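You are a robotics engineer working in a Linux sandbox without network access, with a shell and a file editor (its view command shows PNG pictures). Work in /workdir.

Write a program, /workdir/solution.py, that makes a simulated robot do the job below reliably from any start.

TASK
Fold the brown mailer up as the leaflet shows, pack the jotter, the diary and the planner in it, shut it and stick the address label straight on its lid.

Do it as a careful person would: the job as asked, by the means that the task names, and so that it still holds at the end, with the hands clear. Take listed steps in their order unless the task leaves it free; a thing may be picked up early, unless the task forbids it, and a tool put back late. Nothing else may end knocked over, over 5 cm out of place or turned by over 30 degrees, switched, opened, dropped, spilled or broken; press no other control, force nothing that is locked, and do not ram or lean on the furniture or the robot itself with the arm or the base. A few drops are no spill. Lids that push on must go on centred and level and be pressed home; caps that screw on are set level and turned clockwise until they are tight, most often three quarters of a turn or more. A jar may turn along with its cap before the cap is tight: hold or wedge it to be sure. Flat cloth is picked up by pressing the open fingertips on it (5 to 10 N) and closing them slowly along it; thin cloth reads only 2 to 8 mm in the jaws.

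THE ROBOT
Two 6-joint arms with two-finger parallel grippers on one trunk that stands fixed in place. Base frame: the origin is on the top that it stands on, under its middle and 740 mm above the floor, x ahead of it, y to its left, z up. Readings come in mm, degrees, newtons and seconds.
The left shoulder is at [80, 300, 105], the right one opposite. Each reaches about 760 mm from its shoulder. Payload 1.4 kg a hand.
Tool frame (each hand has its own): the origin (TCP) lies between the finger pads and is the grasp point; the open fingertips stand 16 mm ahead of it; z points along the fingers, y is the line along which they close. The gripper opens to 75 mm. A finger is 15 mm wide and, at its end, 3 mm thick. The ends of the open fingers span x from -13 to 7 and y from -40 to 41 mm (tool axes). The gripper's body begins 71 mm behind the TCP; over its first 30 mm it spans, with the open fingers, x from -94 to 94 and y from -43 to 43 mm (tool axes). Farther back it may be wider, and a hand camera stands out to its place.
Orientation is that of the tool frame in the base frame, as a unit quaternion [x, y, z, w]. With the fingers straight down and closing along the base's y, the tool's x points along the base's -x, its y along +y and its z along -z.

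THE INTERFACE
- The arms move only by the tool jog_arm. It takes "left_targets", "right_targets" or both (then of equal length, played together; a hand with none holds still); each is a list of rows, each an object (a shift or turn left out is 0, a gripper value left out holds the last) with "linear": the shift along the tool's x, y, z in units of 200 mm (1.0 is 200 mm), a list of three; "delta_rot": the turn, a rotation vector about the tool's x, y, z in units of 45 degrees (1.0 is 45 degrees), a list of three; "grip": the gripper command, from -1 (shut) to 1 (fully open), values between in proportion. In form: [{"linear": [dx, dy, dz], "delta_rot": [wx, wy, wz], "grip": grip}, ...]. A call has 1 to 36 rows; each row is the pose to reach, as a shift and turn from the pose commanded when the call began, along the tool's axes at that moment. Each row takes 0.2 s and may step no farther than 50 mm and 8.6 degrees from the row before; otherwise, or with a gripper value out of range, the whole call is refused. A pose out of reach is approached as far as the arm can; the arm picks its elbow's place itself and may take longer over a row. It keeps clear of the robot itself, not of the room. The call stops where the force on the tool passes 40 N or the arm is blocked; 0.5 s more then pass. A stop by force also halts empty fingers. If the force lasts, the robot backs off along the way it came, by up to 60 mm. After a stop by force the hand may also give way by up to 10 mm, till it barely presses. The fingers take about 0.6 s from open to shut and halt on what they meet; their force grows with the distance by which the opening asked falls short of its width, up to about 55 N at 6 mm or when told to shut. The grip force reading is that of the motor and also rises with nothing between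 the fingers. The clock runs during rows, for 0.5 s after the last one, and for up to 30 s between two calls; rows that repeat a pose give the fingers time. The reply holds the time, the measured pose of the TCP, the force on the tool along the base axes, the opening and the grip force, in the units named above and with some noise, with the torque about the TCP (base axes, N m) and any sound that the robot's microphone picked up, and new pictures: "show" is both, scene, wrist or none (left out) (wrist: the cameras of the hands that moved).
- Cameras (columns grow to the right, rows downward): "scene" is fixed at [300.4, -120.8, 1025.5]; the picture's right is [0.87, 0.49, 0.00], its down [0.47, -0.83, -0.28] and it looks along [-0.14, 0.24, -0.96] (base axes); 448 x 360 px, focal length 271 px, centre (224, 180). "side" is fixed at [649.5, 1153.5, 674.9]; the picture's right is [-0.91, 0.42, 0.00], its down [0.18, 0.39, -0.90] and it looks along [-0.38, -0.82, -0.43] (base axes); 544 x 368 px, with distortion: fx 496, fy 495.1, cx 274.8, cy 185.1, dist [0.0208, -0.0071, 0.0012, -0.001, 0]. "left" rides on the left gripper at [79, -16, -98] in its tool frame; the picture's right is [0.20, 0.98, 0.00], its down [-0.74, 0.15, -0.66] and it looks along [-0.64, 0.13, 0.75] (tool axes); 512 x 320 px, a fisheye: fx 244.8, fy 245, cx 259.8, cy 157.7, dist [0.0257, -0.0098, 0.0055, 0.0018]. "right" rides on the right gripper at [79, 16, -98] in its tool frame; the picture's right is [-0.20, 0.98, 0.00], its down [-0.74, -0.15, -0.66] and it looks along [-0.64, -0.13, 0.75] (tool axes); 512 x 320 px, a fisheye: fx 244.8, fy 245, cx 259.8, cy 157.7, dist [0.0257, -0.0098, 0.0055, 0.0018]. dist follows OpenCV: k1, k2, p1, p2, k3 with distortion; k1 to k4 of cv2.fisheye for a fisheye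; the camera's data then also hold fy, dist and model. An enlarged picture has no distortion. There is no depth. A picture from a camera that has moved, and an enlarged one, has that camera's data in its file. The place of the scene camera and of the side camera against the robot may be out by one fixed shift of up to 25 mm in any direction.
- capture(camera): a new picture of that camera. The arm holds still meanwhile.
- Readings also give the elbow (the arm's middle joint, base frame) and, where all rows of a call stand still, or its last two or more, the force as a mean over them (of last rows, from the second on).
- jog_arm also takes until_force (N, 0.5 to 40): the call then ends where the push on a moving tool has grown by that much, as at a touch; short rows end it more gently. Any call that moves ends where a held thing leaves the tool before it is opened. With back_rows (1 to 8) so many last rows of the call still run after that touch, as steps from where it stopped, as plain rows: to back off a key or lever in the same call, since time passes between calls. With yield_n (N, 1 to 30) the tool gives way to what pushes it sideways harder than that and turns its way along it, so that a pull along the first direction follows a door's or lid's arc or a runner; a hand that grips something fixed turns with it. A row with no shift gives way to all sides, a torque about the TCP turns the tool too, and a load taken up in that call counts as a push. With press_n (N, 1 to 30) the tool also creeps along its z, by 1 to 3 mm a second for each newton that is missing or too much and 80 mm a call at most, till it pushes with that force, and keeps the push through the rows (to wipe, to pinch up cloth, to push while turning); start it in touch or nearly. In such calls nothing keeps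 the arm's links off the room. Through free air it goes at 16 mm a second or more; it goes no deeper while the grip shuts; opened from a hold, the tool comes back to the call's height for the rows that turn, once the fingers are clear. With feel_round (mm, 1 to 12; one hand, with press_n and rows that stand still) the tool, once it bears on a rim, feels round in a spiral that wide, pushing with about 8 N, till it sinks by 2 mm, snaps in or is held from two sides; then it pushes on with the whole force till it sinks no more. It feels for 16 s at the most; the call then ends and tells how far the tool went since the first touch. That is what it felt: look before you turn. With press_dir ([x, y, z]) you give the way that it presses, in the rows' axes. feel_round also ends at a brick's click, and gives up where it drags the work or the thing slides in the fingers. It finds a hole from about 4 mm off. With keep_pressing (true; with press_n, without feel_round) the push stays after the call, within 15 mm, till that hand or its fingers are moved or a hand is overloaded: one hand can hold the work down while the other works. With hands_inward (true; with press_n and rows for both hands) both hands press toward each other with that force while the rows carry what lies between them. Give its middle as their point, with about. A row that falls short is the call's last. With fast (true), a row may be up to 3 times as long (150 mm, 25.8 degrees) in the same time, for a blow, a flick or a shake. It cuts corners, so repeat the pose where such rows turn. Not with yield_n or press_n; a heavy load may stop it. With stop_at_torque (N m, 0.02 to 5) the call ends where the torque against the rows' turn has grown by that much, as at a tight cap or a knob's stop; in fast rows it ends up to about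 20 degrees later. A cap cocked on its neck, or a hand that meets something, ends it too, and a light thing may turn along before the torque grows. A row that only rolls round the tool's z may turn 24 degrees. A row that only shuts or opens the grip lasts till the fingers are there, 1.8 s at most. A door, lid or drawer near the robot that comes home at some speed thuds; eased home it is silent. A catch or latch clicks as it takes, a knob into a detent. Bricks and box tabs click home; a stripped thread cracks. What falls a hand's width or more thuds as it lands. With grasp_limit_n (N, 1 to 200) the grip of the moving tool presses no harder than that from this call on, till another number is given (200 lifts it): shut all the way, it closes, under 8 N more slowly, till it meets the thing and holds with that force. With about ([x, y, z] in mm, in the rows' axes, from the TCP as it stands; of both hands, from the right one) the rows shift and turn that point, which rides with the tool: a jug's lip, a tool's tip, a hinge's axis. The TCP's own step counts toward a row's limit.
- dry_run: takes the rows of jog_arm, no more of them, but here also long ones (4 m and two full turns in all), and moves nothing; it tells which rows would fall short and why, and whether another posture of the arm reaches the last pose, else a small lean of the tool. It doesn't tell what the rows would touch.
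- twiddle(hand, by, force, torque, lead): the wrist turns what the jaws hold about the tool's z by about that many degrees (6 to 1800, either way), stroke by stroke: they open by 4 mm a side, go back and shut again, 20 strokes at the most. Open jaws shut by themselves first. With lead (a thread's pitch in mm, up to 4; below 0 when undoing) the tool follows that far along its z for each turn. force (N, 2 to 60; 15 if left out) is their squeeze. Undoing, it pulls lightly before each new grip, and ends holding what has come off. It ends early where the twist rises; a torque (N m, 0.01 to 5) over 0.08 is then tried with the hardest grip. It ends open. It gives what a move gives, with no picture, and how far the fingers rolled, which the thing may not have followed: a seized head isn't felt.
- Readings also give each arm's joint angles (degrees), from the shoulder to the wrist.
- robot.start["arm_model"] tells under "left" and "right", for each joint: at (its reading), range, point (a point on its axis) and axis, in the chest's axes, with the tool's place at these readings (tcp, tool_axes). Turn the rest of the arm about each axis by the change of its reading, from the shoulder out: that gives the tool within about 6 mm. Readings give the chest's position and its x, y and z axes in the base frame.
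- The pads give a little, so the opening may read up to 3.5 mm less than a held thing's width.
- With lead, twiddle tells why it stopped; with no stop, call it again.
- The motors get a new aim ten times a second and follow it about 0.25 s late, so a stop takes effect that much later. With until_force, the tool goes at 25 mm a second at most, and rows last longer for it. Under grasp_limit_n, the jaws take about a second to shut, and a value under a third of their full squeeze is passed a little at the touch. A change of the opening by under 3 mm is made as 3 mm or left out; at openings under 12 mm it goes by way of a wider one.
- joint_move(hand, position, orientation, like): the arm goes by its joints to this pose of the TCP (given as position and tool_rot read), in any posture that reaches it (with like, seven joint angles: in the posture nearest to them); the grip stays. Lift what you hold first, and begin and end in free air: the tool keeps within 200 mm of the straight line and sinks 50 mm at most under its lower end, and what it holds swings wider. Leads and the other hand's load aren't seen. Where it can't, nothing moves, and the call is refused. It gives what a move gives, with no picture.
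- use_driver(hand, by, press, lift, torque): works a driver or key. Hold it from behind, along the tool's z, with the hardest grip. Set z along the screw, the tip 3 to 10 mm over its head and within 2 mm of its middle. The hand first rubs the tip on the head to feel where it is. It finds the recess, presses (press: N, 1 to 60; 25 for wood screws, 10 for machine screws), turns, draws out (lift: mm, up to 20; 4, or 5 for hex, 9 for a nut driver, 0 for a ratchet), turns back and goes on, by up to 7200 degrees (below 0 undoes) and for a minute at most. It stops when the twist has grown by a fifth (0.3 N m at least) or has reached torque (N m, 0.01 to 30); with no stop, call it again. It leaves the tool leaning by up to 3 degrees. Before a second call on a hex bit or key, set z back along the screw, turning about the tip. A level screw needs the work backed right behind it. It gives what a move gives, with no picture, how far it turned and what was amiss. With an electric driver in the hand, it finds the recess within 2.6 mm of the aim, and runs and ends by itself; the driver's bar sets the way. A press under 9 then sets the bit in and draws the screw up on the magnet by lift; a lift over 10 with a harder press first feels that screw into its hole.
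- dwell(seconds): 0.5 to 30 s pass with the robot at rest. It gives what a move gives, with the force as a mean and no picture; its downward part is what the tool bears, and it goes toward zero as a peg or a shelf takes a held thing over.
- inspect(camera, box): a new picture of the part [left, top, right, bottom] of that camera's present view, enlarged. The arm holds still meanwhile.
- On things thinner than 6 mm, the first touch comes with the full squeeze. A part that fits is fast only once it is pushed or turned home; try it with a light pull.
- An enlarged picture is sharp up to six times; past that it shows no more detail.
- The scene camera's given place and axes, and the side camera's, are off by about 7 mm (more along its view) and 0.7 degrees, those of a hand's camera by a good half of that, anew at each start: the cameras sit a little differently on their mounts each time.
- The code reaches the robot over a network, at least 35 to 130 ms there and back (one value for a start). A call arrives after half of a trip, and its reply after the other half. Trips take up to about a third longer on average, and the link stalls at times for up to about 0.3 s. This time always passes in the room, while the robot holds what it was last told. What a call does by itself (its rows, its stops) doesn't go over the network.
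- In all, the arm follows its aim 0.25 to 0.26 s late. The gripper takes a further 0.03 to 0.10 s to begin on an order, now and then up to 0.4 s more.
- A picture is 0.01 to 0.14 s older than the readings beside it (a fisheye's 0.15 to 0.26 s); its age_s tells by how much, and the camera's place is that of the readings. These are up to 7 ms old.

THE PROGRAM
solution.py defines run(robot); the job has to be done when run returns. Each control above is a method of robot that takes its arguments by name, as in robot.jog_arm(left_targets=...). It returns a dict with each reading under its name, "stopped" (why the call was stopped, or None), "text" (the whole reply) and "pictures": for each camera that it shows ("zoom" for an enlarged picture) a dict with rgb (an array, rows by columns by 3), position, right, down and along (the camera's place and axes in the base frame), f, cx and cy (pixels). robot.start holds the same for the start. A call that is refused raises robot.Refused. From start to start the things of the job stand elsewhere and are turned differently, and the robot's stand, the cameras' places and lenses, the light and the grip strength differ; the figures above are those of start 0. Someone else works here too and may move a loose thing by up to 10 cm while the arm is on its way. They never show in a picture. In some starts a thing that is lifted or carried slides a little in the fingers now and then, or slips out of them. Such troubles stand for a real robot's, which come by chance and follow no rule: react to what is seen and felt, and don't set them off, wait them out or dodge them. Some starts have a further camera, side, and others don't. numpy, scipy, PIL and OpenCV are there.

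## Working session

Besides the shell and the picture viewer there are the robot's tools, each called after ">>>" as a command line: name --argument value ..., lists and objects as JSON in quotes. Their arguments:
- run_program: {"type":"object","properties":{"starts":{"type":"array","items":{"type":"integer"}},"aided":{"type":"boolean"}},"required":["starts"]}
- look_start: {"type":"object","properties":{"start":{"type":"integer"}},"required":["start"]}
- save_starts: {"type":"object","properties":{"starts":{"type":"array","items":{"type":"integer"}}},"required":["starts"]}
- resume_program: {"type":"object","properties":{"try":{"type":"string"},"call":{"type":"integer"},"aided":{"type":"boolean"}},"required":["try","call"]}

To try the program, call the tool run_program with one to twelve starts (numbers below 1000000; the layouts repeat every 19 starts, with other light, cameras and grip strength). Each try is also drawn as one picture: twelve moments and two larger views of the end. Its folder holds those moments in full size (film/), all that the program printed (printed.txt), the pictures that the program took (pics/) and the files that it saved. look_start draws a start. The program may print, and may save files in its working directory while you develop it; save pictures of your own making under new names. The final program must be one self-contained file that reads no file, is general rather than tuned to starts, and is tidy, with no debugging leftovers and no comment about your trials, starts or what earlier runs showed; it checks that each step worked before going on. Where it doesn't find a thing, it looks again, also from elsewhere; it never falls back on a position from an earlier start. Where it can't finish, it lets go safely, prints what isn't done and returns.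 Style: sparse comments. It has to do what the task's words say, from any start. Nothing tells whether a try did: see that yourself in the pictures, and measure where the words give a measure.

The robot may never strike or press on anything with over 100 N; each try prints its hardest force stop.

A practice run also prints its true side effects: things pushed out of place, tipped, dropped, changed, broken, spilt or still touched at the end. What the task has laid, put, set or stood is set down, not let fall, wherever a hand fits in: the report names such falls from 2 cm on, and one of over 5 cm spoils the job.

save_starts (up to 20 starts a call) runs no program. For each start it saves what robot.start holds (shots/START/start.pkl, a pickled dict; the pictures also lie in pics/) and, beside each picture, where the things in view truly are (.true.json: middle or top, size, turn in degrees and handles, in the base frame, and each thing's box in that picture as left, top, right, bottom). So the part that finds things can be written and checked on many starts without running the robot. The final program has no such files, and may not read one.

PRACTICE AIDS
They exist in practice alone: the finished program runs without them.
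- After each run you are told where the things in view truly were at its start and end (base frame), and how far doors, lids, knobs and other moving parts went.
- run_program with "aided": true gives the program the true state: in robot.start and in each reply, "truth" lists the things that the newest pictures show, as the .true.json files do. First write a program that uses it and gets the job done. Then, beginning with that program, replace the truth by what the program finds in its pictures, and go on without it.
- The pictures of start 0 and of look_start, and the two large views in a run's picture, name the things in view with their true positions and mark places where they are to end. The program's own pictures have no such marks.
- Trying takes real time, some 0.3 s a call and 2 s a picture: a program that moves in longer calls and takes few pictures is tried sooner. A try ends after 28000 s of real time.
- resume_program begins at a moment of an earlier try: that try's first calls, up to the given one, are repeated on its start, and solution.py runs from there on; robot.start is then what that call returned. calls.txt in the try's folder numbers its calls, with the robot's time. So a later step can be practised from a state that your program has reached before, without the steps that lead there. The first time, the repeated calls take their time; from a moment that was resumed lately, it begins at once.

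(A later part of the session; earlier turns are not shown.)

```bash
cd /workdir && ls && wc -l src/*.py
```

```text
__pycache__
d1.py
d2.py
d2lib.py
d3.py
d4.py
d5.py
design.py
devlib.py
dz.py
exp
last.sh
lg.sh
mk.py
mk0.sh
mk1.sh
mont.py
old
pics
runs
shots
solution.py
src
srch.py
start0
t_adj.py
t_cal.py
t_cal2.py
t_cal3.py
t_cal4.py
t_cal5.py
t_cal6.py
t_col.py
t_fit.py
t_grip.py
t_ik.py
t_kin.py
t_rect.py
t_route.py
t_vp.py
v
  191 src/arm.py
  224 src/arm0.py
  104 src/base.py
   57 src/camera.py
   73 src/clear.py
   46 src/dev.py
   38 src/dev1.py
  133 src/dev2.py
   91 src/eyes.py
  128 src/fit.py
  323 src/job.py
   62 src/kin.py
   85 src/mailer.py
    1 src/model.py
   43 src/oldkin.py
   54 src/solids.py
 1653 total
```

```bash
cd /workdir && cat src/job.py
```

```text
SIGN = {1: '+', -1: '-'}


def panel(M, name, **folds):
    return panel_poses(M, folds)[name]


def level(M):
    return flat_pose(*M[:2, 3], yaw_of(M))


class Job(Rig):
    def __init__(self, robot):
        super().__init__(robot)
        self.M, self.folds, self.edge, self.books, self.held = None, {}, None, {}, None

    def solids(self):
        I, edge = np.eye(4), self.edge or 420
        out = [block(I, (-400, edge), (-900, 900), -40, 0), post((0, 0), 45, 1500), block(I, (-400, -70), (-900, 900), 0, 400),
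               block(I, (70, edge - 150), (-900, -400), 0, 210), block(I, (-400, edge), (-900, -170), 0, 35),
               block(I, (-400, edge), (390, 900), 0, 80)]
        out += [block(T, (-27, 27), (-43, 43), 0, 16) for T in self.books.values()]
        if self.M is not None:
            out += [prism(T, PANELS[name][3], 0, CARD) for name, T in panel_poses(self.M, self.folds).items()]
        return out

    def rest(self, arm):
        G = pose((470, 540, 190), toward(30, 35)) if arm is self.left else pose((500, -270, 190), toward(4, 35))
        if gap(arm.T, G)[0] > 25:
            arm.travel(G)

    def wait(self, seconds):
        self.call('dwell', seconds=seconds)

    def survey(self):
        """Finds the blank, then learns from it how far the arms and cameras are out."""
        eyes = self.eyes
        self.rest(self.left)
        self.find_blank()
        view = eyes.scene(apply(self.M, [(x, y, 0) for x in (-297, 124) for y in (-236, 236)]), 10)
        M = self.M
        scene = refine(view, lambda u: (nudged(view.T, u * SCENE_ERRORS), M, {}), np.zeros(6), (12, 8, 4, 3))[1]
        sights, u = [], np.zeros(43)
        for arm in self.arms:
            for G in eyes.viewpoints(arm, M, 8):
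                try:
                    arm.travel(G)
                except Trouble:
                    continue
                seen = eyes.hand(arm)

                def state(v):
                    return nudged(seen.T, v * (15, 15, 15, 4, 4, 4)), M, {}

                edges = refine(seen, state, align(seen, state, 6))[1]
                if edges.good > max(70, 0.7 * edges.expected):
                    sights.append(edges)
            self.rest(arm)
        u, self.M = eyes.adjust(M, scene, sights, u)
        for arm in self.arms:
            arm.goal = arm.T
        for e in sights:
            e.view.T = eyes.camera(e.view.arm, e.view.q)
        self.edge = eyes.table_edge([e.view for e in sights])
        self.note('calibration', len(sights), u[:34].reshape(2, -1) * ARM_ERRORS, self.edge)

    def find_blank(self):
        view = self.eyes.scene()
        best = None
        for yaw in (-25, 0, 25):
            def state(u):
                return view.T, flat_pose(*(vec(230, 170, yaw) + u * (80, 80, 20))), {}
            u, edges = refine(view, state, align(view, state, 3, (10, 4)), (6, 4))
            if best is None or edges.good > best[0]:
                best = edges.good, state(u)[1]
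        self.M = best[1]

    def book_grasp(self, arm, T):
        """The better of the two ways to take a book across its width."""
        grasps = [T @ pose((0, 0, 19), toward(az, 0)) for az in (90, -90)]
        return max(grasps, key=lambda G: arm.solve(G)[1] - abs(arm.solve(G)[0][5]) / 10)

    def carry_book(self, arm, name, target, height):
        G = self.book_grasp(arm, self.books[name])
        hold = inv(self.books[name]) @ G
        arm.travel(arm.eased(shift(G, (0, 0, 55))), 75)
        arm.line(G)
        arm.grip(0)
        end = max((target @ flat_pose(0, 0, a) @ hold for a in (0, 180)), key=lambda P: arm.solve(P)[1])
        up = [arm.eased(shift(P, (0, 0, height + 19 - P[2, 3]))) for P in (G, end)]
        arm.line(up[0])
        self.books[name] = target
        arm.follow(list(arm.forward(np.linspace(arm.solve(up[0])[0], arm.solve(up[1])[0], 25))))
        arm.line(end, step=10)
        arm.grip(66)
        arm.withdraw(55)

    def clear_table(self):
        self.find_books()
        spots = [flat_pose(self.edge - 55, y, 90) for y in (-480, -395, -310)]
        for name, T in list(self.books.items()):
            if apply(T, [(x, y, 0) for x in (-27, 27) for y in (-43, 43)])[:, 1].max() > -190:
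                self.carry_book(self.right, name, spots.pop(0), 45)
        self.rest(self.right)

    def stroke(self, arm, path, width, force):
        """Moves the fingertips along the table, pressing."""
        arm.travel(arm.eased(shift(path[0], (0, 0, 30))), width)
        arm.line(path[0], step=10)
        arm.follow([path[0]] * 5 + stepped(path, 8, 3), hold=2, press_n=force)
        arm.told = arm.shown
        arm.line(arm.eased(shift(arm.T, (0, 0, 35))))

    def slide_blank(self):
        """Turns the flat blank by its edge and draws it forward until the front wall juts over the table's edge."""
        for _ in range(16):
            self.look()
            M, turn = self.M, wrap(-22 - yaw_of(self.M))
            side = -np.sign(turn)
            if abs(turn) > 5:
                way = vec(self.edge - 25 - apply(M, (68, -205, 0))[0], 150 - M[1, 3], 0)
            else:
                way = vec(self.edge + 34, 37, 0) - apply(M, (124, -72, 0))
            if abs(turn) > 5 and -15 < way[0] < 60 and abs(way[1]) < 80:
                path, turn = [pose(apply(M, (side * 68, -205, 17)), toward(60, 0))], np.clip(turn, -24, 24)
                for t in np.linspace(0, 1, 8):
                    path.append(shift(path[-1], -side * (16 + abs(turn) / 0.18) / 8 * rot(EZ, t * turn) @ M[:3, 0]))
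                self.rest(self.left)
                self.stroke(self.right, path, 0, 2)
                self.rest(self.right)
            elif abs(way[0]) > 5 or abs(way[1]) > 20:
                way[1] *= abs(way[1]) > 12
                far = np.linalg.norm(way)
                G = pose(apply(M, (-15, 0, CARD + 17)), toward(0, 0, 90))
                self.stroke(self.left, [G, shift(G, way / far * (min(1.15 * far, 120) + min(19, 10 + far)))], 75, 11)
            else:
                return self.rest(self.left)
        raise Trouble('the blank does not follow the fingers')

    def raise_front(self):
        arm, M = self.right, self.M
        hold = pose((112, -72, CARD / 2), aim(rot(EZ, 133) @ EX, y=EZ))

        def at(a):
            return shift(panel(M, 'front', front=a) @ hold, (0, 0, min(4, a / 15)))

        arm.travel(at(25) @ pose((0, 0, -45)), 75)
        arm.line(at(25), step=10)
        if arm.grip(0) < 1:
            raise Trouble('the front wall is not between the fingers')
        arm.follow([at(a) for a in range(30, 121, 5)], hold=15)
        arm.follow([at(a) for a in range(115, 69, -5)])
        arm.grip(50)
        arm.withdraw()
        self.folds['front'] = 63
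        self.rest(arm)

    def take_front(self, y, lean, angle):
        """The left hand takes the front wall from above; self.held is its pose on that wall."""
        arm, M = self.left, level(self.M)
        self.held = pose((104, y, CARD / 2), aim(rot(EZ, 180 + np.sign(y) * lean) @ EX, x=np.sign(y) * EY))
        G = panel(M, 'front', front=angle) @ self.held
        slack = (panel(M, 'front', **self.folds) @ self.held - G)[:3, 3] * (1, 1, 0)
        G = shift(G, slack)
        arm.travel(arm.eased(G @ pose((0, 0, -55))), 60)
        arm.line(G, step=10)
        if arm.grip(0) < 1:
            raise Trouble('the front wall is not between the fingers')
        self.M, self.folds['front'] = shift(M, slack), angle

    def holder_pose(self, M, angle=None):
        return panel(M, 'front', front=self.folds['front'] if angle is None else angle) @ self.held

    def move_box(self, *goals, lift=2):
        path, hand = stepped([self.M, *goals], 10, 4), inv(self.M) @ self.left.goal
        self.left.follow([shift(M @ hand, (0, 0, lift)) for M in path] + [path[-1] @ hand], hold=1)
        self.M = goals[-1]

    def let_go(self):
        self.left.grip(50)
        self.left.withdraw(55)
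        self.held = None

    def set_front(self):
        self.look('front')
        self.take_front(45, 12, 80)
        self.move_box(flat_pose(352, 138, 0))
        self.left.follow([shift(self.holder_pose(self.M, a), (0, 0, 2)) for a in range(85, 156, 5)])
        self.wait(25)
        self.left.follow([self.holder_pose(self.M, a) for a in range(150, 89, -5)])
        self.folds['front'] = 90

    def raise_back(self):
        arm, M = self.right, self.M
        self.move_box(M @ hinge(vec(0, 236, 0), -EX, 20), lift=0)
        self.M, self.folds['front'] = self.M @ hinge(vec(59, 0, 0), EY, -6), 84
        self.look('front', tilted=True)
        hold = pose((-103, -133, CARD / 2), aim(rot(EZ, 67) @ EX, x=EX))
        G = panel(self.M, 'back ear-', **self.folds) @ hold
        arm.travel(G @ pose((0, 0, -40)), 55)
        arm.line(G, step=10)
        if arm.grip(0) < 1:
            raise Trouble('the back ear is not between the fingers')
        self.let_go()
        self.left.travel(pose((220, 720, 230), toward(70, 35)))

        def box(t, pitch):
            return M @ flat_pose(-72 * t, -6 - 12 * t, -12 * t) @ hinge(vec(59, 0, 0), EY, pitch)

        def at(a, t, pitch):
            return panel(box(t, pitch), 'back ear-', **{'back': a, 'back ear-': min(0, 0.7 * (122 - a))}) @ hold

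        arm.line(at(0, 0, 34), step=8, turn=4)
        arm.follow([at(a, min(1, a / 70), np.interp(a, (0, 90), (34, 23))) for a in range(5, 163, 4)], hold=1)
        self.M, self.folds['back'] = box(1, 23), 152
        self.look('back', tilted=True)
        self.wait(30)
        arm.follow([at(a, 1, np.interp(a, (90, 120), (6, 23))) for a in range(155, 89, -5)], hold=1)
        arm.grip(40)
        arm.withdraw()
        self.M, self.folds['back'] = box(1, 0), 85
        self.rest(arm)

    def hold_for(self, s):
        self.look('front', 'back', 'lid')
        if s > 0:
            self.take_front(72, 15, 85)
            self.move_box(flat_pose(275, 150, -110))
            self.let_go()
            self.look('front', 'back', 'lid')
        self.take_front(-s * 72, 15, 85)
        self.move_box(flat_pose(275, 145, 5) if s < 0 else flat_pose(275, 160, 168))
        self.bear_down()

    def bear_down(self):
        self.left.settle()
        self.left.line(shift(self.left.goal, (0, 0, -2)))

    def fold_ear(self, s, end):
        arm, name = self.right, f'{end} ear{SIGN[s]}'
        self.look('back', 'lid')
        x, first, last = (-99, vec(80, 60, 70), vec(125, 50, 70)) if end == 'back' else (95, vec(95, 45, 0), vec(70, 50, 0))

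        def at(a):
            az, lean, roll = first + (last - first) * max(a, 0) / 155
            p = apply(panel(self.M, name, **{**self.folds, name: a}), (x, s * 134, -4))
            return tip_at(p, self.M[:3, :3] @ toward(-s * az, lean, -s * roll))

        arm.travel(at(-25) @ pose((0, 0, -50)), 0)
        arm.line(at(-25), step=10)
        arm.follow([at(a) for a in range(-15, 156, 10)], hold=15)
        arm.follow([at(a) for a in range(140, 44, -15)])
        arm.withdraw(70)
        self.folds[name] = 88
        self.look(name)

    def raise_flap(self, s):
        """The left hand tips the box so that the right fingers get under the side flap and lift it."""
        arm, M = self.right, flat_pose(275, 145, 5) if s < 0 else flat_pose(275, 160, 182)

        def at(u, z, lean):
            return M @ tip_at((0, s * (98 + u), z), rot(EX, -s * lean) @ aim(-EZ, x=s * EX))

        self.move_box(M, M @ hinge(vec(0, -s * (236 if s < 0 else 100), 0), s * EX, 11 if s < 0 else 14))
        self.look(tilted=True)
        arm.travel(at(170, 60, 58), 0)
        arm.line(at(165, 36, 58), at(100, 34, 58), step=10)
        self.move_box(M, lift=0)
        arc = [at(105 * math.cos(a), 105 * math.sin(a), 60 - 6 * a) for a in np.radians(range(23, 96, 6))]
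        arm.follow(arc, hold=15)
        arm.follow(arc[:1:-2] + [at(125, 80, 58)])
        self.folds['outer' + SIGN[s]] = 50
        self.look('outer' + SIGN[s])
        if s < 0:
            self.rest(arm)
        self.move_box(flat_pose(265, 155, -30) if s < 0 else flat_pose(275, 150, 170))
        self.bear_down()

    def roll_side(self, s):
        self.look('outer' + SIGN[s])
        arm, M, tag = self.right, level(self.M), SIGN[s]

        def at(u, z, lean, width):
            R = rot(EX, -s * lean) @ rot(EY, 30) @ aim(-EZ, x=EX)
            return M @ tip_at((6, s * (98 + u), z), R, (-2, -s * np.sign(R[1, 1]) * width / 2, 16))

        def rolled(phi):
            c, n = math.cos(math.radians(phi)), math.sin(math.radians(phi))
            inner = vec(-6.5 * phi / 180, 66.8) + 42 * vec(-n, c) + 1.5 * vec(c, n)
            span = inner - vec(1.5, np.interp(phi, (45, 90, 135, 180), (45, 42, 33, 24.8)))
            width = float(np.linalg.norm(span))
            return at(*inner, min(58, heading(span * (-1, 1))), width), width

        arc = [at(105 * math.cos(a), 105 * math.sin(a), 58 - 5 * a, 0) for a in np.radians(range(35, 96, 6))]
        arm.travel(arc[0], 0)
        arm.follow(arc, hold=1)
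        self.folds['outer' + tag] = 88
        self.look('outer' + tag)
        widths = [10, 20, 30, 40, 50, 58, 58]
        arm.follow([at(-9, 104, 50 + w / 8, w) for w in widths], widths)
        arm.follow(*map(list, zip(*(rolled(phi) for phi in range(20, 181, 5)))), hold=2)
        self.look('outer' + tag)
        arm.grip(0, hold=3)
        self.folds.update({'outer' + tag: 90, 'top' + tag: 90, 'inner' + tag: 90, 'front': 88, 'back': 88})
        arm.grip(40)
        arm.withdraw(70)
        self.let_go()
        self.look('back', 'lid')

    def steps(self):
        yield self.survey,
        yield self.clear_table,
        yield self.slide_blank,
        yield self.raise_front,
        yield self.set_front,
        yield self.raise_back,
        for s in (-1, 1):
            yield self.hold_for, s
            yield self.fold_ear, s, 'back'
            yield self.fold_ear, s, 'front'
            yield self.raise_flap, s
            yield self.roll_side, s
```

```bash
cd /workdir && cat src/base.py src/kin.py src/solids.py src/mailer.py src/arm.py
```

```text
import math
import numpy as np
import cv2
from scipy.spatial.transform import Rotation as Rot
from scipy.optimize import least_squares

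EX, EY, EZ = np.eye(3)
DOWN = np.diag([-1.0, 1.0, -1.0])
JOINTS = [0, 1, 3, 4, 5, 6]


def vec(*a):
    return np.array(a, float)


def unit(v):
    v = np.asarray(v, float)
    return v / np.linalg.norm(v)


def rot(axis, deg):
    x, y, z = axis
    c, s = math.cos(math.radians(deg)), math.sin(math.radians(deg))
    k = 1 - c
    return np.array([[c + x * x * k, x * y * k - z * s, x * z * k + y * s],
                     [x * y * k + z * s, c + y * y * k, y * z * k - x * s],
                     [x * z * k - y * s, y * z * k + x * s, c + z * z * k]])


def rotvec(R):
    return np.degrees(Rot.from_matrix(R).as_rotvec())


def from_rotvec(w):
    a = float(np.linalg.norm(w))
    return rot(np.asarray(w) / a, a) if a > 1e-9 else np.eye(3)


def pose(p=(0, 0, 0), R=None):
    T = np.eye(4)
    T[:3, 3] = p
    if R is not None:
        T[:3, :3] = R
    return T


def inv(T):
    return pose(-T[:3, :3].T @ T[:3, 3], T[:3, :3].T)


def apply(T, P):
    return np.asarray(P, float) @ T[:3, :3].T + T[:3, 3]


def hinge(point, axis, deg):
    R = rot(axis, deg)
    return pose(point - R @ point, R)


def blend(A, B, t):
    w = rotvec(A[:3, :3].T @ B[:3, :3])
    return pose(A[:3, 3] + t * (B[:3, 3] - A[:3, 3]), A[:3, :3] @ from_rotvec(t * w))


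def gap(A, B):
    return np.linalg.norm(A[:3, 3] - B[:3, 3]), np.linalg.norm(rotvec(A[:3, :3].T @ B[:3, :3]))


def wrap(a, period=360.0):
    return (a + period / 2) % period - period / 2


def aim(z, x=None, y=None):
    """Tool axes with the fingers along z, and x or y as near as may be to the one given."""
    z = unit(z)
    if x is not None:
        y = unit(np.cross(z, x))
    x = unit(np.cross(y, z))
    return np.column_stack([x, np.cross(z, x), z])


def shift(T, d):
    return pose(T[:3, 3] + d, T[:3, :3])


def flat_pose(x, y, yaw, z=0.0):
    return pose((x, y, z), rot(EZ, yaw))


def heading(v):
    return math.degrees(math.atan2(v[1], v[0]))


def yaw_of(T):
    return heading(T[:3, 1]) - 90


def toward(az, lean, roll=0):
    """Fingers leaning from straight down toward an azimuth; at roll 0 the camera trails them."""
    return rot(EZ, az) @ rot(EY, -lean) @ DOWN @ rot(EZ, roll)


def tip_at(p, R, part=(-2, 0, 16)):
    return pose(np.asarray(p, float) - R @ np.asarray(part, float), R)
def spin(axis, radians):
    i, j = (axis + 1) % 3, (axis + 2) % 3
    R = np.zeros(np.shape(radians) + (3, 3))
    R[..., axis, axis] = 1
    R[..., i, i] = R[..., j, j] = np.cos(radians)
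    R[..., j, i], R[..., i, j] = np.sin(radians), -np.sin(radians)
    return R


class Kinematics:
    """One arm: a turn, three pitch joints, a side swing and a roll. Poses and angles may be stacked."""

    def __init__(self, model, chest):
        at = np.array(model['at'])[JOINTS]
        self.lo, self.hi = np.array(model['range'])[JOINTS].T
        self.square = vec(0, 0, 90, 90, 90, 0)
        T, points, axes = np.eye(4), [], []
        for j, change in zip(JOINTS, self.square - at):
            point, axis = model['point'][j] + chest, unit(model['axis'][j])
            points.append(apply(T, point))
            axes.append(T[:3, :3] @ axis)
            T = T @ hinge(point, axis, change)
        tcp = apply(T, model['tcp'] + chest)
        self.foot = vec(*points[0][:2], 0)
        self.sign = np.sign([axes[0][2], axes[4][0], axes[5][2]])
        wrist = vec(points[5][0], points[5][1], points[4][2])
        corners = [complex(p[0] - self.foot[0], p[2]) for p in (*points[1:4], wrist)]
        self.shoulder, self.links = corners[0], np.diff(corners)
        self.wrist = DOWN @ (wrist - tcp)

    def skeleton(self, q):
        """Shoulder, elbow, pitch joint and wrist."""
        d = np.radians(np.asarray(q, float) - self.square)
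        steps = self.links * np.exp(-1j * np.cumsum(d[..., 1:4], -1))
        c = self.shoulder + np.cumsum(np.concatenate([0 * steps[..., :1], steps], -1), -1)
        az = self.sign[0] * d[..., :1]
        return self.foot + np.stack([c.real * np.cos(az), c.real * np.sin(az), c.imag], -1)

    def forward(self, q):
        d = np.radians(np.asarray(q, float) - self.square)
        R = (spin(2, self.sign[0] * d[..., 0]) @ spin(1, d[..., 1:4].sum(-1)) @ spin(0, self.sign[1] * d[..., 4])
             @ spin(2, self.sign[2] * d[..., 5]) @ DOWN)
        T = np.zeros(d.shape[:-1] + (4, 4))
        T[..., :3, :3], T[..., :3, 3], T[..., 3, 3] = R, self.skeleton(q)[..., 3, :] - R @ self.wrist, 1
        return T

    def inverse(self, T):
        """Joint angles, and what is left of the arm's stretch."""
        T = np.asarray(T)
        w = T[..., :3, 3] + T[..., :3, :3] @ self.wrist - self.foot
        az = np.arctan2(w[..., 1], w[..., 0])
        R = T[..., :3, :3] @ DOWN
        c, s = np.cos(az)[..., None], np.sin(az)[..., None]
        x, y, z = c * R[..., 0, :] + s * R[..., 1, :], c * R[..., 1, :] - s * R[..., 0, :], R[..., 2, :]
        pitch, swing, roll = np.arctan2(x[..., 2], z[..., 2]), -np.arcsin(np.clip(y[..., 2], -1, 1)), np.arctan2(y[..., 0], y[..., 1])
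        span = np.hypot(w[..., 0], w[..., 1]) + 1j * w[..., 2] - self.links[2] * np.exp(-1j * pitch) - self.shoulder
        a, b, reach = *np.abs(self.links[:2]), np.abs(span)
        upper = np.angle(span) + np.arccos(np.clip((a * a + reach ** 2 - b * b) / (2 * a * reach), -1, 1))
        fore = np.angle(span - a * np.exp(1j * upper))
        first, second = np.angle(self.links[0]) - upper, np.angle(self.links[1]) - fore
        d = np.stack([self.sign[0] * az, first, second - first, pitch - second, self.sign[1] * swing, self.sign[2] * roll], -1)
        return self.square + np.degrees(d), (a + b - 6 - reach) / 2
def hand_balls(side, opening):
    """The hand as balls (x, y, z, radius) in tool axes."""
    finger = np.array([(-2, 2, 10, 7), (-6, 3, -3, 10), (-8, 5, -20, 13), (-28, 6, -24, 12), (-10, 10, -42, 16),
                       (-38, 10, -44, 16), (-66, 11, -52, 14)], float) + (0, opening / 2, 0, 0)
    half, s = max(31, opening / 2 + 17), -1 if side == 'left' else 1
    body = [(x, y, -72, 18) for x in (-78, -44, -10) for y in np.linspace(-half, half, 4)]
    rest = [(-44, 0, -100, 33), (-44, 0, -135, 34), (-44, 0, -166, 36),
            (15, 5 * s, -116, 10), (50, 11 * s, -112, 10), (86, 17 * s, -105, 19)]
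    return np.vstack([finger, finger * (1, -1, 1, 1), body, rest])


def moved(T, balls):
    centres = balls[:, :3] @ np.swapaxes(T[..., :3, :3], -1, -2) + T[..., None, :3, 3]
    return np.concatenate([centres, np.broadcast_to(balls[:, 3:], centres.shape[:-1] + (1,))], -1)


def link_balls(kin, q):
    p = kin.skeleton(q)
    t = np.linspace(0, 1, 8)[:, None]
    centres = np.concatenate([p[..., i, None, :] + u * (p[..., i + 1, None, :] - p[..., i, None, :])
                              for i, u in ((0, t[2:]), (1, t[1:]), (2, t[3::4]))], -2)
    return np.concatenate([centres, np.full(centres.shape[:-1] + (1,), 40.0)], -1)


def ball_gap(a, b):
    d = np.linalg.norm(a[..., :, None, :3] - b[:, :3], axis=-1) - a[..., :, None, 3] - b[:, 3]
    return d.min((-1, -2))


def prism(T, outline, low, high):
    """The planes of a convex outline, raised from low to high in the frame T: twelve sides, then two faces."""
    hull = cv2.convexHull(np.array(outline, np.float32))[:, 0].astype(float)
    hull, sides = np.resize(hull, (12, 2)), np.resize(np.roll(hull, -1, 0) - hull, (12, 2))
    flat = sides[:, ::-1] * (1, -1) / np.linalg.norm(sides, axis=1)[:, None]
    normals = np.vstack([np.c_[flat, np.zeros(12)], EZ, -EZ]) @ T[:3, :3].T
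    return np.c_[normals, np.r_[(flat * hull).sum(1), high, -low] + normals @ T[:3, 3]]


def block(T, x, y, low, high):
    return prism(T, [(x[0], y[0]), (x[1], y[0]), (x[1], y[1]), (x[0], y[1])], low, high)


def post(p, r, high):
    return prism(pose((*p[:2], 0)), [(r * math.cos(a), r * math.sin(a)) for a in np.arange(8) * math.pi / 4], 0, high)


def solid_gaps(solids, balls):
    """The clearance between the balls and each solid."""
    planes = np.asarray(solids, np.float32).transpose(1, 0, 2)
    points = balls[..., :3].astype(np.float32)
    d = [points @ p[:, :3].T - p[:, 3] for p in planes]
    side, face = np.maximum.reduce(d[:12]), np.maximum(d[12], d[13])
    depth = np.hypot(np.maximum(side, 0), np.maximum(face, 0)) + np.minimum(np.maximum(side, face), 0)
    return (depth - balls[..., 3:]).min(-2)
CARD = 3.0
BROWN = vec(0.16, 0.22)


def mirrored(half):
    return half + [(x, -y) for x, y in half[::-1]]


def mailer_panels():
    """Each panel: its parent, its crease (a point, and the axis that folds it in) and its outline on the flat blank."""
    notch = [(124 - 11 * math.cos(a), 11 * math.sin(a)) for a in np.radians([15, 45, 70, 90])]
    round_end = [(-275 - 22 * math.sin(a), 60.3 + 22 * math.cos(a)) for a in np.radians([90, 68, 45, 22, 0])]
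    wing = [(-126.5, 87.5), (-128, 96), (-132, 105), (-139, 114.5), (-149, 124), (-162, 134.5), (-176, 143),
            (-212, 143), (-232, 87.5)]
    ear = [(62, 95), (122, 95), (119.5, 125), (105.5, 149.5), (65.5, 149.5), (62, 146)]
    inner = [(56.2, 169.8), (53.3, 233), (42, 233), (41, 235.7), (22, 235.7), (21, 233)]
    inner += [(-x, y) for x, y in inner[::-1]]
    panels = {
        'base': (None, None, None, mirrored([(-59, 98), (59, 98)])),
        'front': ('base', (59, 0), -EY, mirrored(notch + [(124, 95), (59, 95)])),
        'back': ('base', (-59, 0), EY, mirrored([(-124, 95), (-59, 95)])),
        'lid': ('back', (-124, 0), EY, mirrored([(-239, 87.5), (-124, 87.5)])),
        'tuck': ('lid', (-239, 0), EY, mirrored(round_end + [(-239, 82.3)])),
    }
    for s, tag in ((1, '+'), (-1, '-')):
        for name, parent, y, outline in (
                ('front ear', 'front', 95, ear),
                ('back ear', 'back', 95, [(-x, y) for x, y in ear]),
                ('wing', 'lid', 87.5, wing),
                ('outer', 'base', 98, [(-60.5, 98), (60.5, 98), (60.5, 163.3), (-60.5, 163.3)]),
                ('top', 'outer' + tag, 163.3, [(-56.5, 163.3), (56.5, 163.3), (56.5, 169.8), (-56.5, 169.8)]),
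                ('inner', 'top' + tag, 169.8, inner)):
            panels[name + tag] = (parent, (0, s * y), s * EX, [(u, s * v) for u, v in outline])
    return panels


PANELS = mailer_panels()


def panel_poses(M, folds):
    """Where each panel's flat coordinates lie, for the mailer's pose M and the creases' angles."""
    out = {}
    for name, (parent, point, axis, _) in PANELS.items():
        out[name] = M if parent is None else out[parent] @ hinge(vec(*point, CARD / 2), axis, folds.get(name, 0.0))
    return out


def inside(outline, P):
    """Which of the points lie within the outline."""
    hit = np.zeros(P.shape[:-1], bool)
    for (x0, y0), (x1, y1) in zip(outline, outline[1:] + outline[:1]):
        if y0 != y1:
            hit ^= ((y0 > P[..., 1]) != (y1 > P[..., 1])) & (P[..., 0] < x0 + (P[..., 1] - y0) * (x1 - x0) / (y1 - y0))
    return hit


def rim(name, spacing):
    """Points along a panel's outline, with outward normals."""
    outline = np.array(PANELS[name][3], float)
    after = np.roll(outline, -1, 0)
    turn = np.sign(np.sum(outline[:, 0] * after[:, 1] - outline[:, 1] * after[:, 0]))
    points, normals = [], []
    for a, b in zip(outline, after):
        length = np.linalg.norm(b - a)
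        n = max(1, round(length / spacing))
        for t in (np.arange(n) + 0.5) / n:
            points.append([*(a + t * (b - a)), 0])
            normals.append(turn * vec(b[1] - a[1], a[0] - b[0], 0) / length)
    return np.array(points), np.array(normals)


def cut_edges(name):
    """The part of a panel's rim that is cut, not creased."""
    points, normals = rim(name, 5)
    cut = np.ones(len(points), bool)
    for other, (parent, _, axis, outline) in PANELS.items():
        if name == parent or other == PANELS[name][0]:
            cut &= ~inside(outline, points + normals)
    return points, normals, cut


RIMS = {name: cut_edges(name) for name in PANELS}
CORNERS = {name: np.array([(*p, CARD / 2) for p in stepped_outline]) for name, stepped_outline in
           ((name, [a + t * (b - a) for a, b in zip(np.array(p[3], float), np.roll(p[3], -1, 0))
                    for t in np.arange(0, 1, 1 / math.ceil(np.linalg.norm(b - a) / 30))]) for name, p in PANELS.items())}
class Trouble(Exception):
    pass


class Arm:
    """Poses are the true ones: the motors' readings, corrected by the offsets that the hand camera has shown."""

    SPEED = vec(1, 1, 1, 0.6, 0.6, 0.4)

    def __init__(self, rig, side):
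        self.rig, self.side = rig, side
        self.kin = Kinematics(rig.start['arm_model'][side], np.array(rig.start['chest position']))
        self.offsets, self.place, self.mount = np.zeros(6), np.eye(4), np.eye(4)
        self.load = np.zeros((0, 4))
        self.read(rig.start)
        self.told, self.goal = self.shown, self.T

    def read(self, reply):
        s = self.side + '_'
        if s + 'position' in reply:
            self.shown = pose(reply[s + 'position'], Rot.from_quat(reply[s + 'tool_rot']).as_matrix())
            self.q = self.kin.inverse(self.shown)[0]
            self.force, self.opening = np.array(reply[s + 'contact_force']), reply[s + 'opening']

    @property
    def T(self):
        return self.forward(self.q)

    def forward(self, q):
        return self.place @ self.kin.forward(q + self.offsets)

    def solve(self, G):
        """The motors' angles for a pose, and their margin to the limits (below 0: out of reach)."""
        q, stretch = self.kin.inverse(inv(self.place) @ np.asarray(G))
        q = q - self.offsets
        return q, np.minimum(stretch, np.minimum(q - self.kin.lo, self.kin.hi - q).min(-1))

    def balls(self, q=None, opening=None):
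        q = self.q if q is None else q
        hand = np.vstack([hand_balls(self.side, self.opening if opening is None else opening), self.load])
        return np.concatenate([moved(self.forward(q), hand), link_balls(self.kin, q + self.offsets)], -2)

    def clearance(self, q, solids, opening=None):
        balls = self.balls(q, opening)
        others = np.vstack([self.other.balls(), self.rig.columns[self.other.side]])
        own = ball_gap(balls[..., :-15, :], self.rig.columns[self.side])
        return np.minimum(np.minimum(solid_gaps(solids, balls).min(-1), own), ball_gap(balls, others) - 15)

    def rows(self, path, widths):
        """Rows for the true poses, cut up where a step would be too long."""
        aims = self.kin.forward(np.clip(self.solve(path)[0], self.kin.lo + 2.5, self.kin.hi - 2.5))
        at, out = self.told, []
        for G, width in zip(aims, widths):
            d, a = gap(at, G)
            n = max(1, math.ceil(d / 48), math.ceil(a / 8.3))
            out += [(blend(at, G, (i + 1) / n), width) for i in range(n)]
            at = G
        return out

    def follow(self, path, widths=None, hold=0, **how):
        return self.rig.jog({self: (path, widths)}, hold, **how)

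    def line(self, *goals, step=15, turn=6, width=None, hold=0, **how):
        path = stepped([self.goal, *goals], step, turn)
        return self.follow(path, [width] * len(path), hold, **how)

    def grip(self, width, **how):
        self.follow([self.goal], [width], **how)
        return self.opening

    def settle(self, within=1.5, times=3):
        for _ in range(times):
            d, a = gap(self.T, self.goal)
            if d < within and a < within:
                break
            self.told = self.shown
            self.follow([self.goal], hold=1)

    def route(self, q0, q1, solids, opening, berth=25):
        """A way through joint space that keeps its distance, by two trees grown toward each other."""
        ends = np.array([q0, q1])
        room = self.clearance(ends, solids, opening) - 1

        def length(a, b):
            return np.linalg.norm((a - b) * self.SPEED, axis=-1)

        def free(a, b):
            q = np.linspace(a, b, 2 + int(length(a, b) / 1.5))
            need = np.minimum(berth, (room + 0.8 * np.maximum(length(q[:, None], ends) - 2, 0)).min(-1))
            bad = self.clearance(q, solids, opening) < need
            return q[:bad.argmax()] if bad.any() else q, not bad.any()

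        way = [q0, q1] if free(q0, q1)[1] else None
        trees, random = ([[q0]], [[q1]]), np.random.default_rng(0)
        for i in range(250):
            if way:
                break
            target = q0 + random.random() * (q1 - q0) + random.normal(size=6) * (8 + i / 10) / self.SPEED
            target = np.clip(target, self.kin.lo + 5, self.kin.hi - 5)
            branches = []
            for tree in trees[::1 if i % 2 else -1]:
                branch = tree[length(np.array([b[-1] for b in tree]), target).argmin()]
                part, reached = free(branch[-1], target)
                if len(part) < 3 and not reached:
                    break
                target = part[-1]
                tree.append(branch + [target])
                branches.append(tree[-1])
            if len(branches) == 2 and reached:
                way = trees[0][-1] + trees[1][-1][-2::-1]
        if not way and berth > 10:
            return self.route(q0, q1, solids, opening, 10)
        if not way:
            raise Trouble(f'no free way for the {self.side} arm')
        for _ in range(3 if len(way) > 2 else 0):
            fine = np.vstack([np.linspace(a, b, 3, endpoint=False) for a, b in zip(way, way[1:])] + [way[-1]])[::-1]
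            way, i = [fine[0]], 0
            while i < len(fine) - 1:
                i = next((j for j in range(len(fine) - 1, i + 1, -1) if free(fine[i], fine[j])[1]), i + 1)
                way.append(fine[i])
        return way if np.allclose(way[0], q0) else way[::-1]

    def travel(self, G, width=None):
        q1, margin = self.solve(G)
        if margin < 0:
            raise Trouble(f'out of reach for the {self.side} arm')
        if width is not None and abs(width - self.opening) > 4:
            self.grip(width)
        self.told = self.shown
        way = self.route(self.q, q1, self.rig.solids(), self.opening)
        path = []
        for a, b in zip(way, way[1:]):
            n = 2 + int(np.abs((b - a) * self.SPEED).max() / 2.5)
            path += list(self.forward(a + (b - a) * np.sin(np.linspace(0, math.pi / 2, n)[1:, None]) ** 2))
        if not self.follow(path):
            raise Trouble(f'the {self.side} arm was stopped on its way')
        self.settle(2.5, 2)

    def eased(self, G, margin=7):
        """The pose, leaned outward about the TCP as far as the wrist needs."""
        for _ in range(3):
            over = self.solve(G)[0][3] - self.kin.hi[3] + margin
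            if over > 0:
                across = unit(np.cross(G[:3, 3] - self.kin.foot, EZ))
                G = pose(G[:3, 3], rot(across, 0.8 * over) @ G[:3, :3])
        return G

    def withdraw(self, distance=50, width=None):
        self.line(self.eased(self.goal @ pose((0, 0, -distance))), width=width)


def stepped(poses, step, turn):
    path = []
    for A, B in zip(poses, poses[1:]):
        d, a = gap(A, B)
        n = max(1, math.ceil(d / step), math.ceil(a / turn))
        path += [blend(A, B, (i + 1) / n) for i in range(n)]
    return path


class Rig:
    def __init__(self, robot):
        self.robot, self.start = robot, robot.start
        self.left, self.right = self.arms = Arm(self, 'left'), Arm(self, 'right')
        self.left.other, self.right.other = self.right, self.left
        self.columns = {a.side: np.array([(*a.kin.foot[:2], z, 60) for z in (20, 60, 100)]) for a in self.arms}

    def call(self, name, **arguments):
        reply = getattr(self.robot, name)(**arguments)
        for arm in self.arms:
            arm.read(reply)
        return reply

    def jog(self, moves, hold=0, **how):
        """Plays each arm's path; tells whether they came to their ends."""
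        plans = {arm: arm.rows(path, widths or [None] * len(path)) for arm, (path, widths) in moves.items()}
        n = max(map(len, plans.values())) + hold
        for i in range(0, n, 36):
            targets = {}
            for arm, plan in plans.items():
                part, back = (plan + plan[-1:] * n)[i:min(n, i + 36)], inv(arm.told)
                targets[arm.side + '_targets'] = [
                    {'linear': ((back @ G)[:3, 3] / 200).tolist(), 'delta_rot': (rotvec((back @ G)[:3, :3]) / 45).tolist(),
                     **({} if w is None else {'grip': float(np.clip(w / 37.5 - 1, -1, 1))})} for G, w in part]
                arm.told, arm.goal = part[-1][0], moves[arm][0][-1]
            self.reply = self.call('jog_arm', **targets, **how)
            if self.reply['stopped'] or any('out of reach' in key for key in self.reply):
                for arm in plans:
                    arm.told, arm.goal = arm.shown, arm.T
                return False
        return True
```

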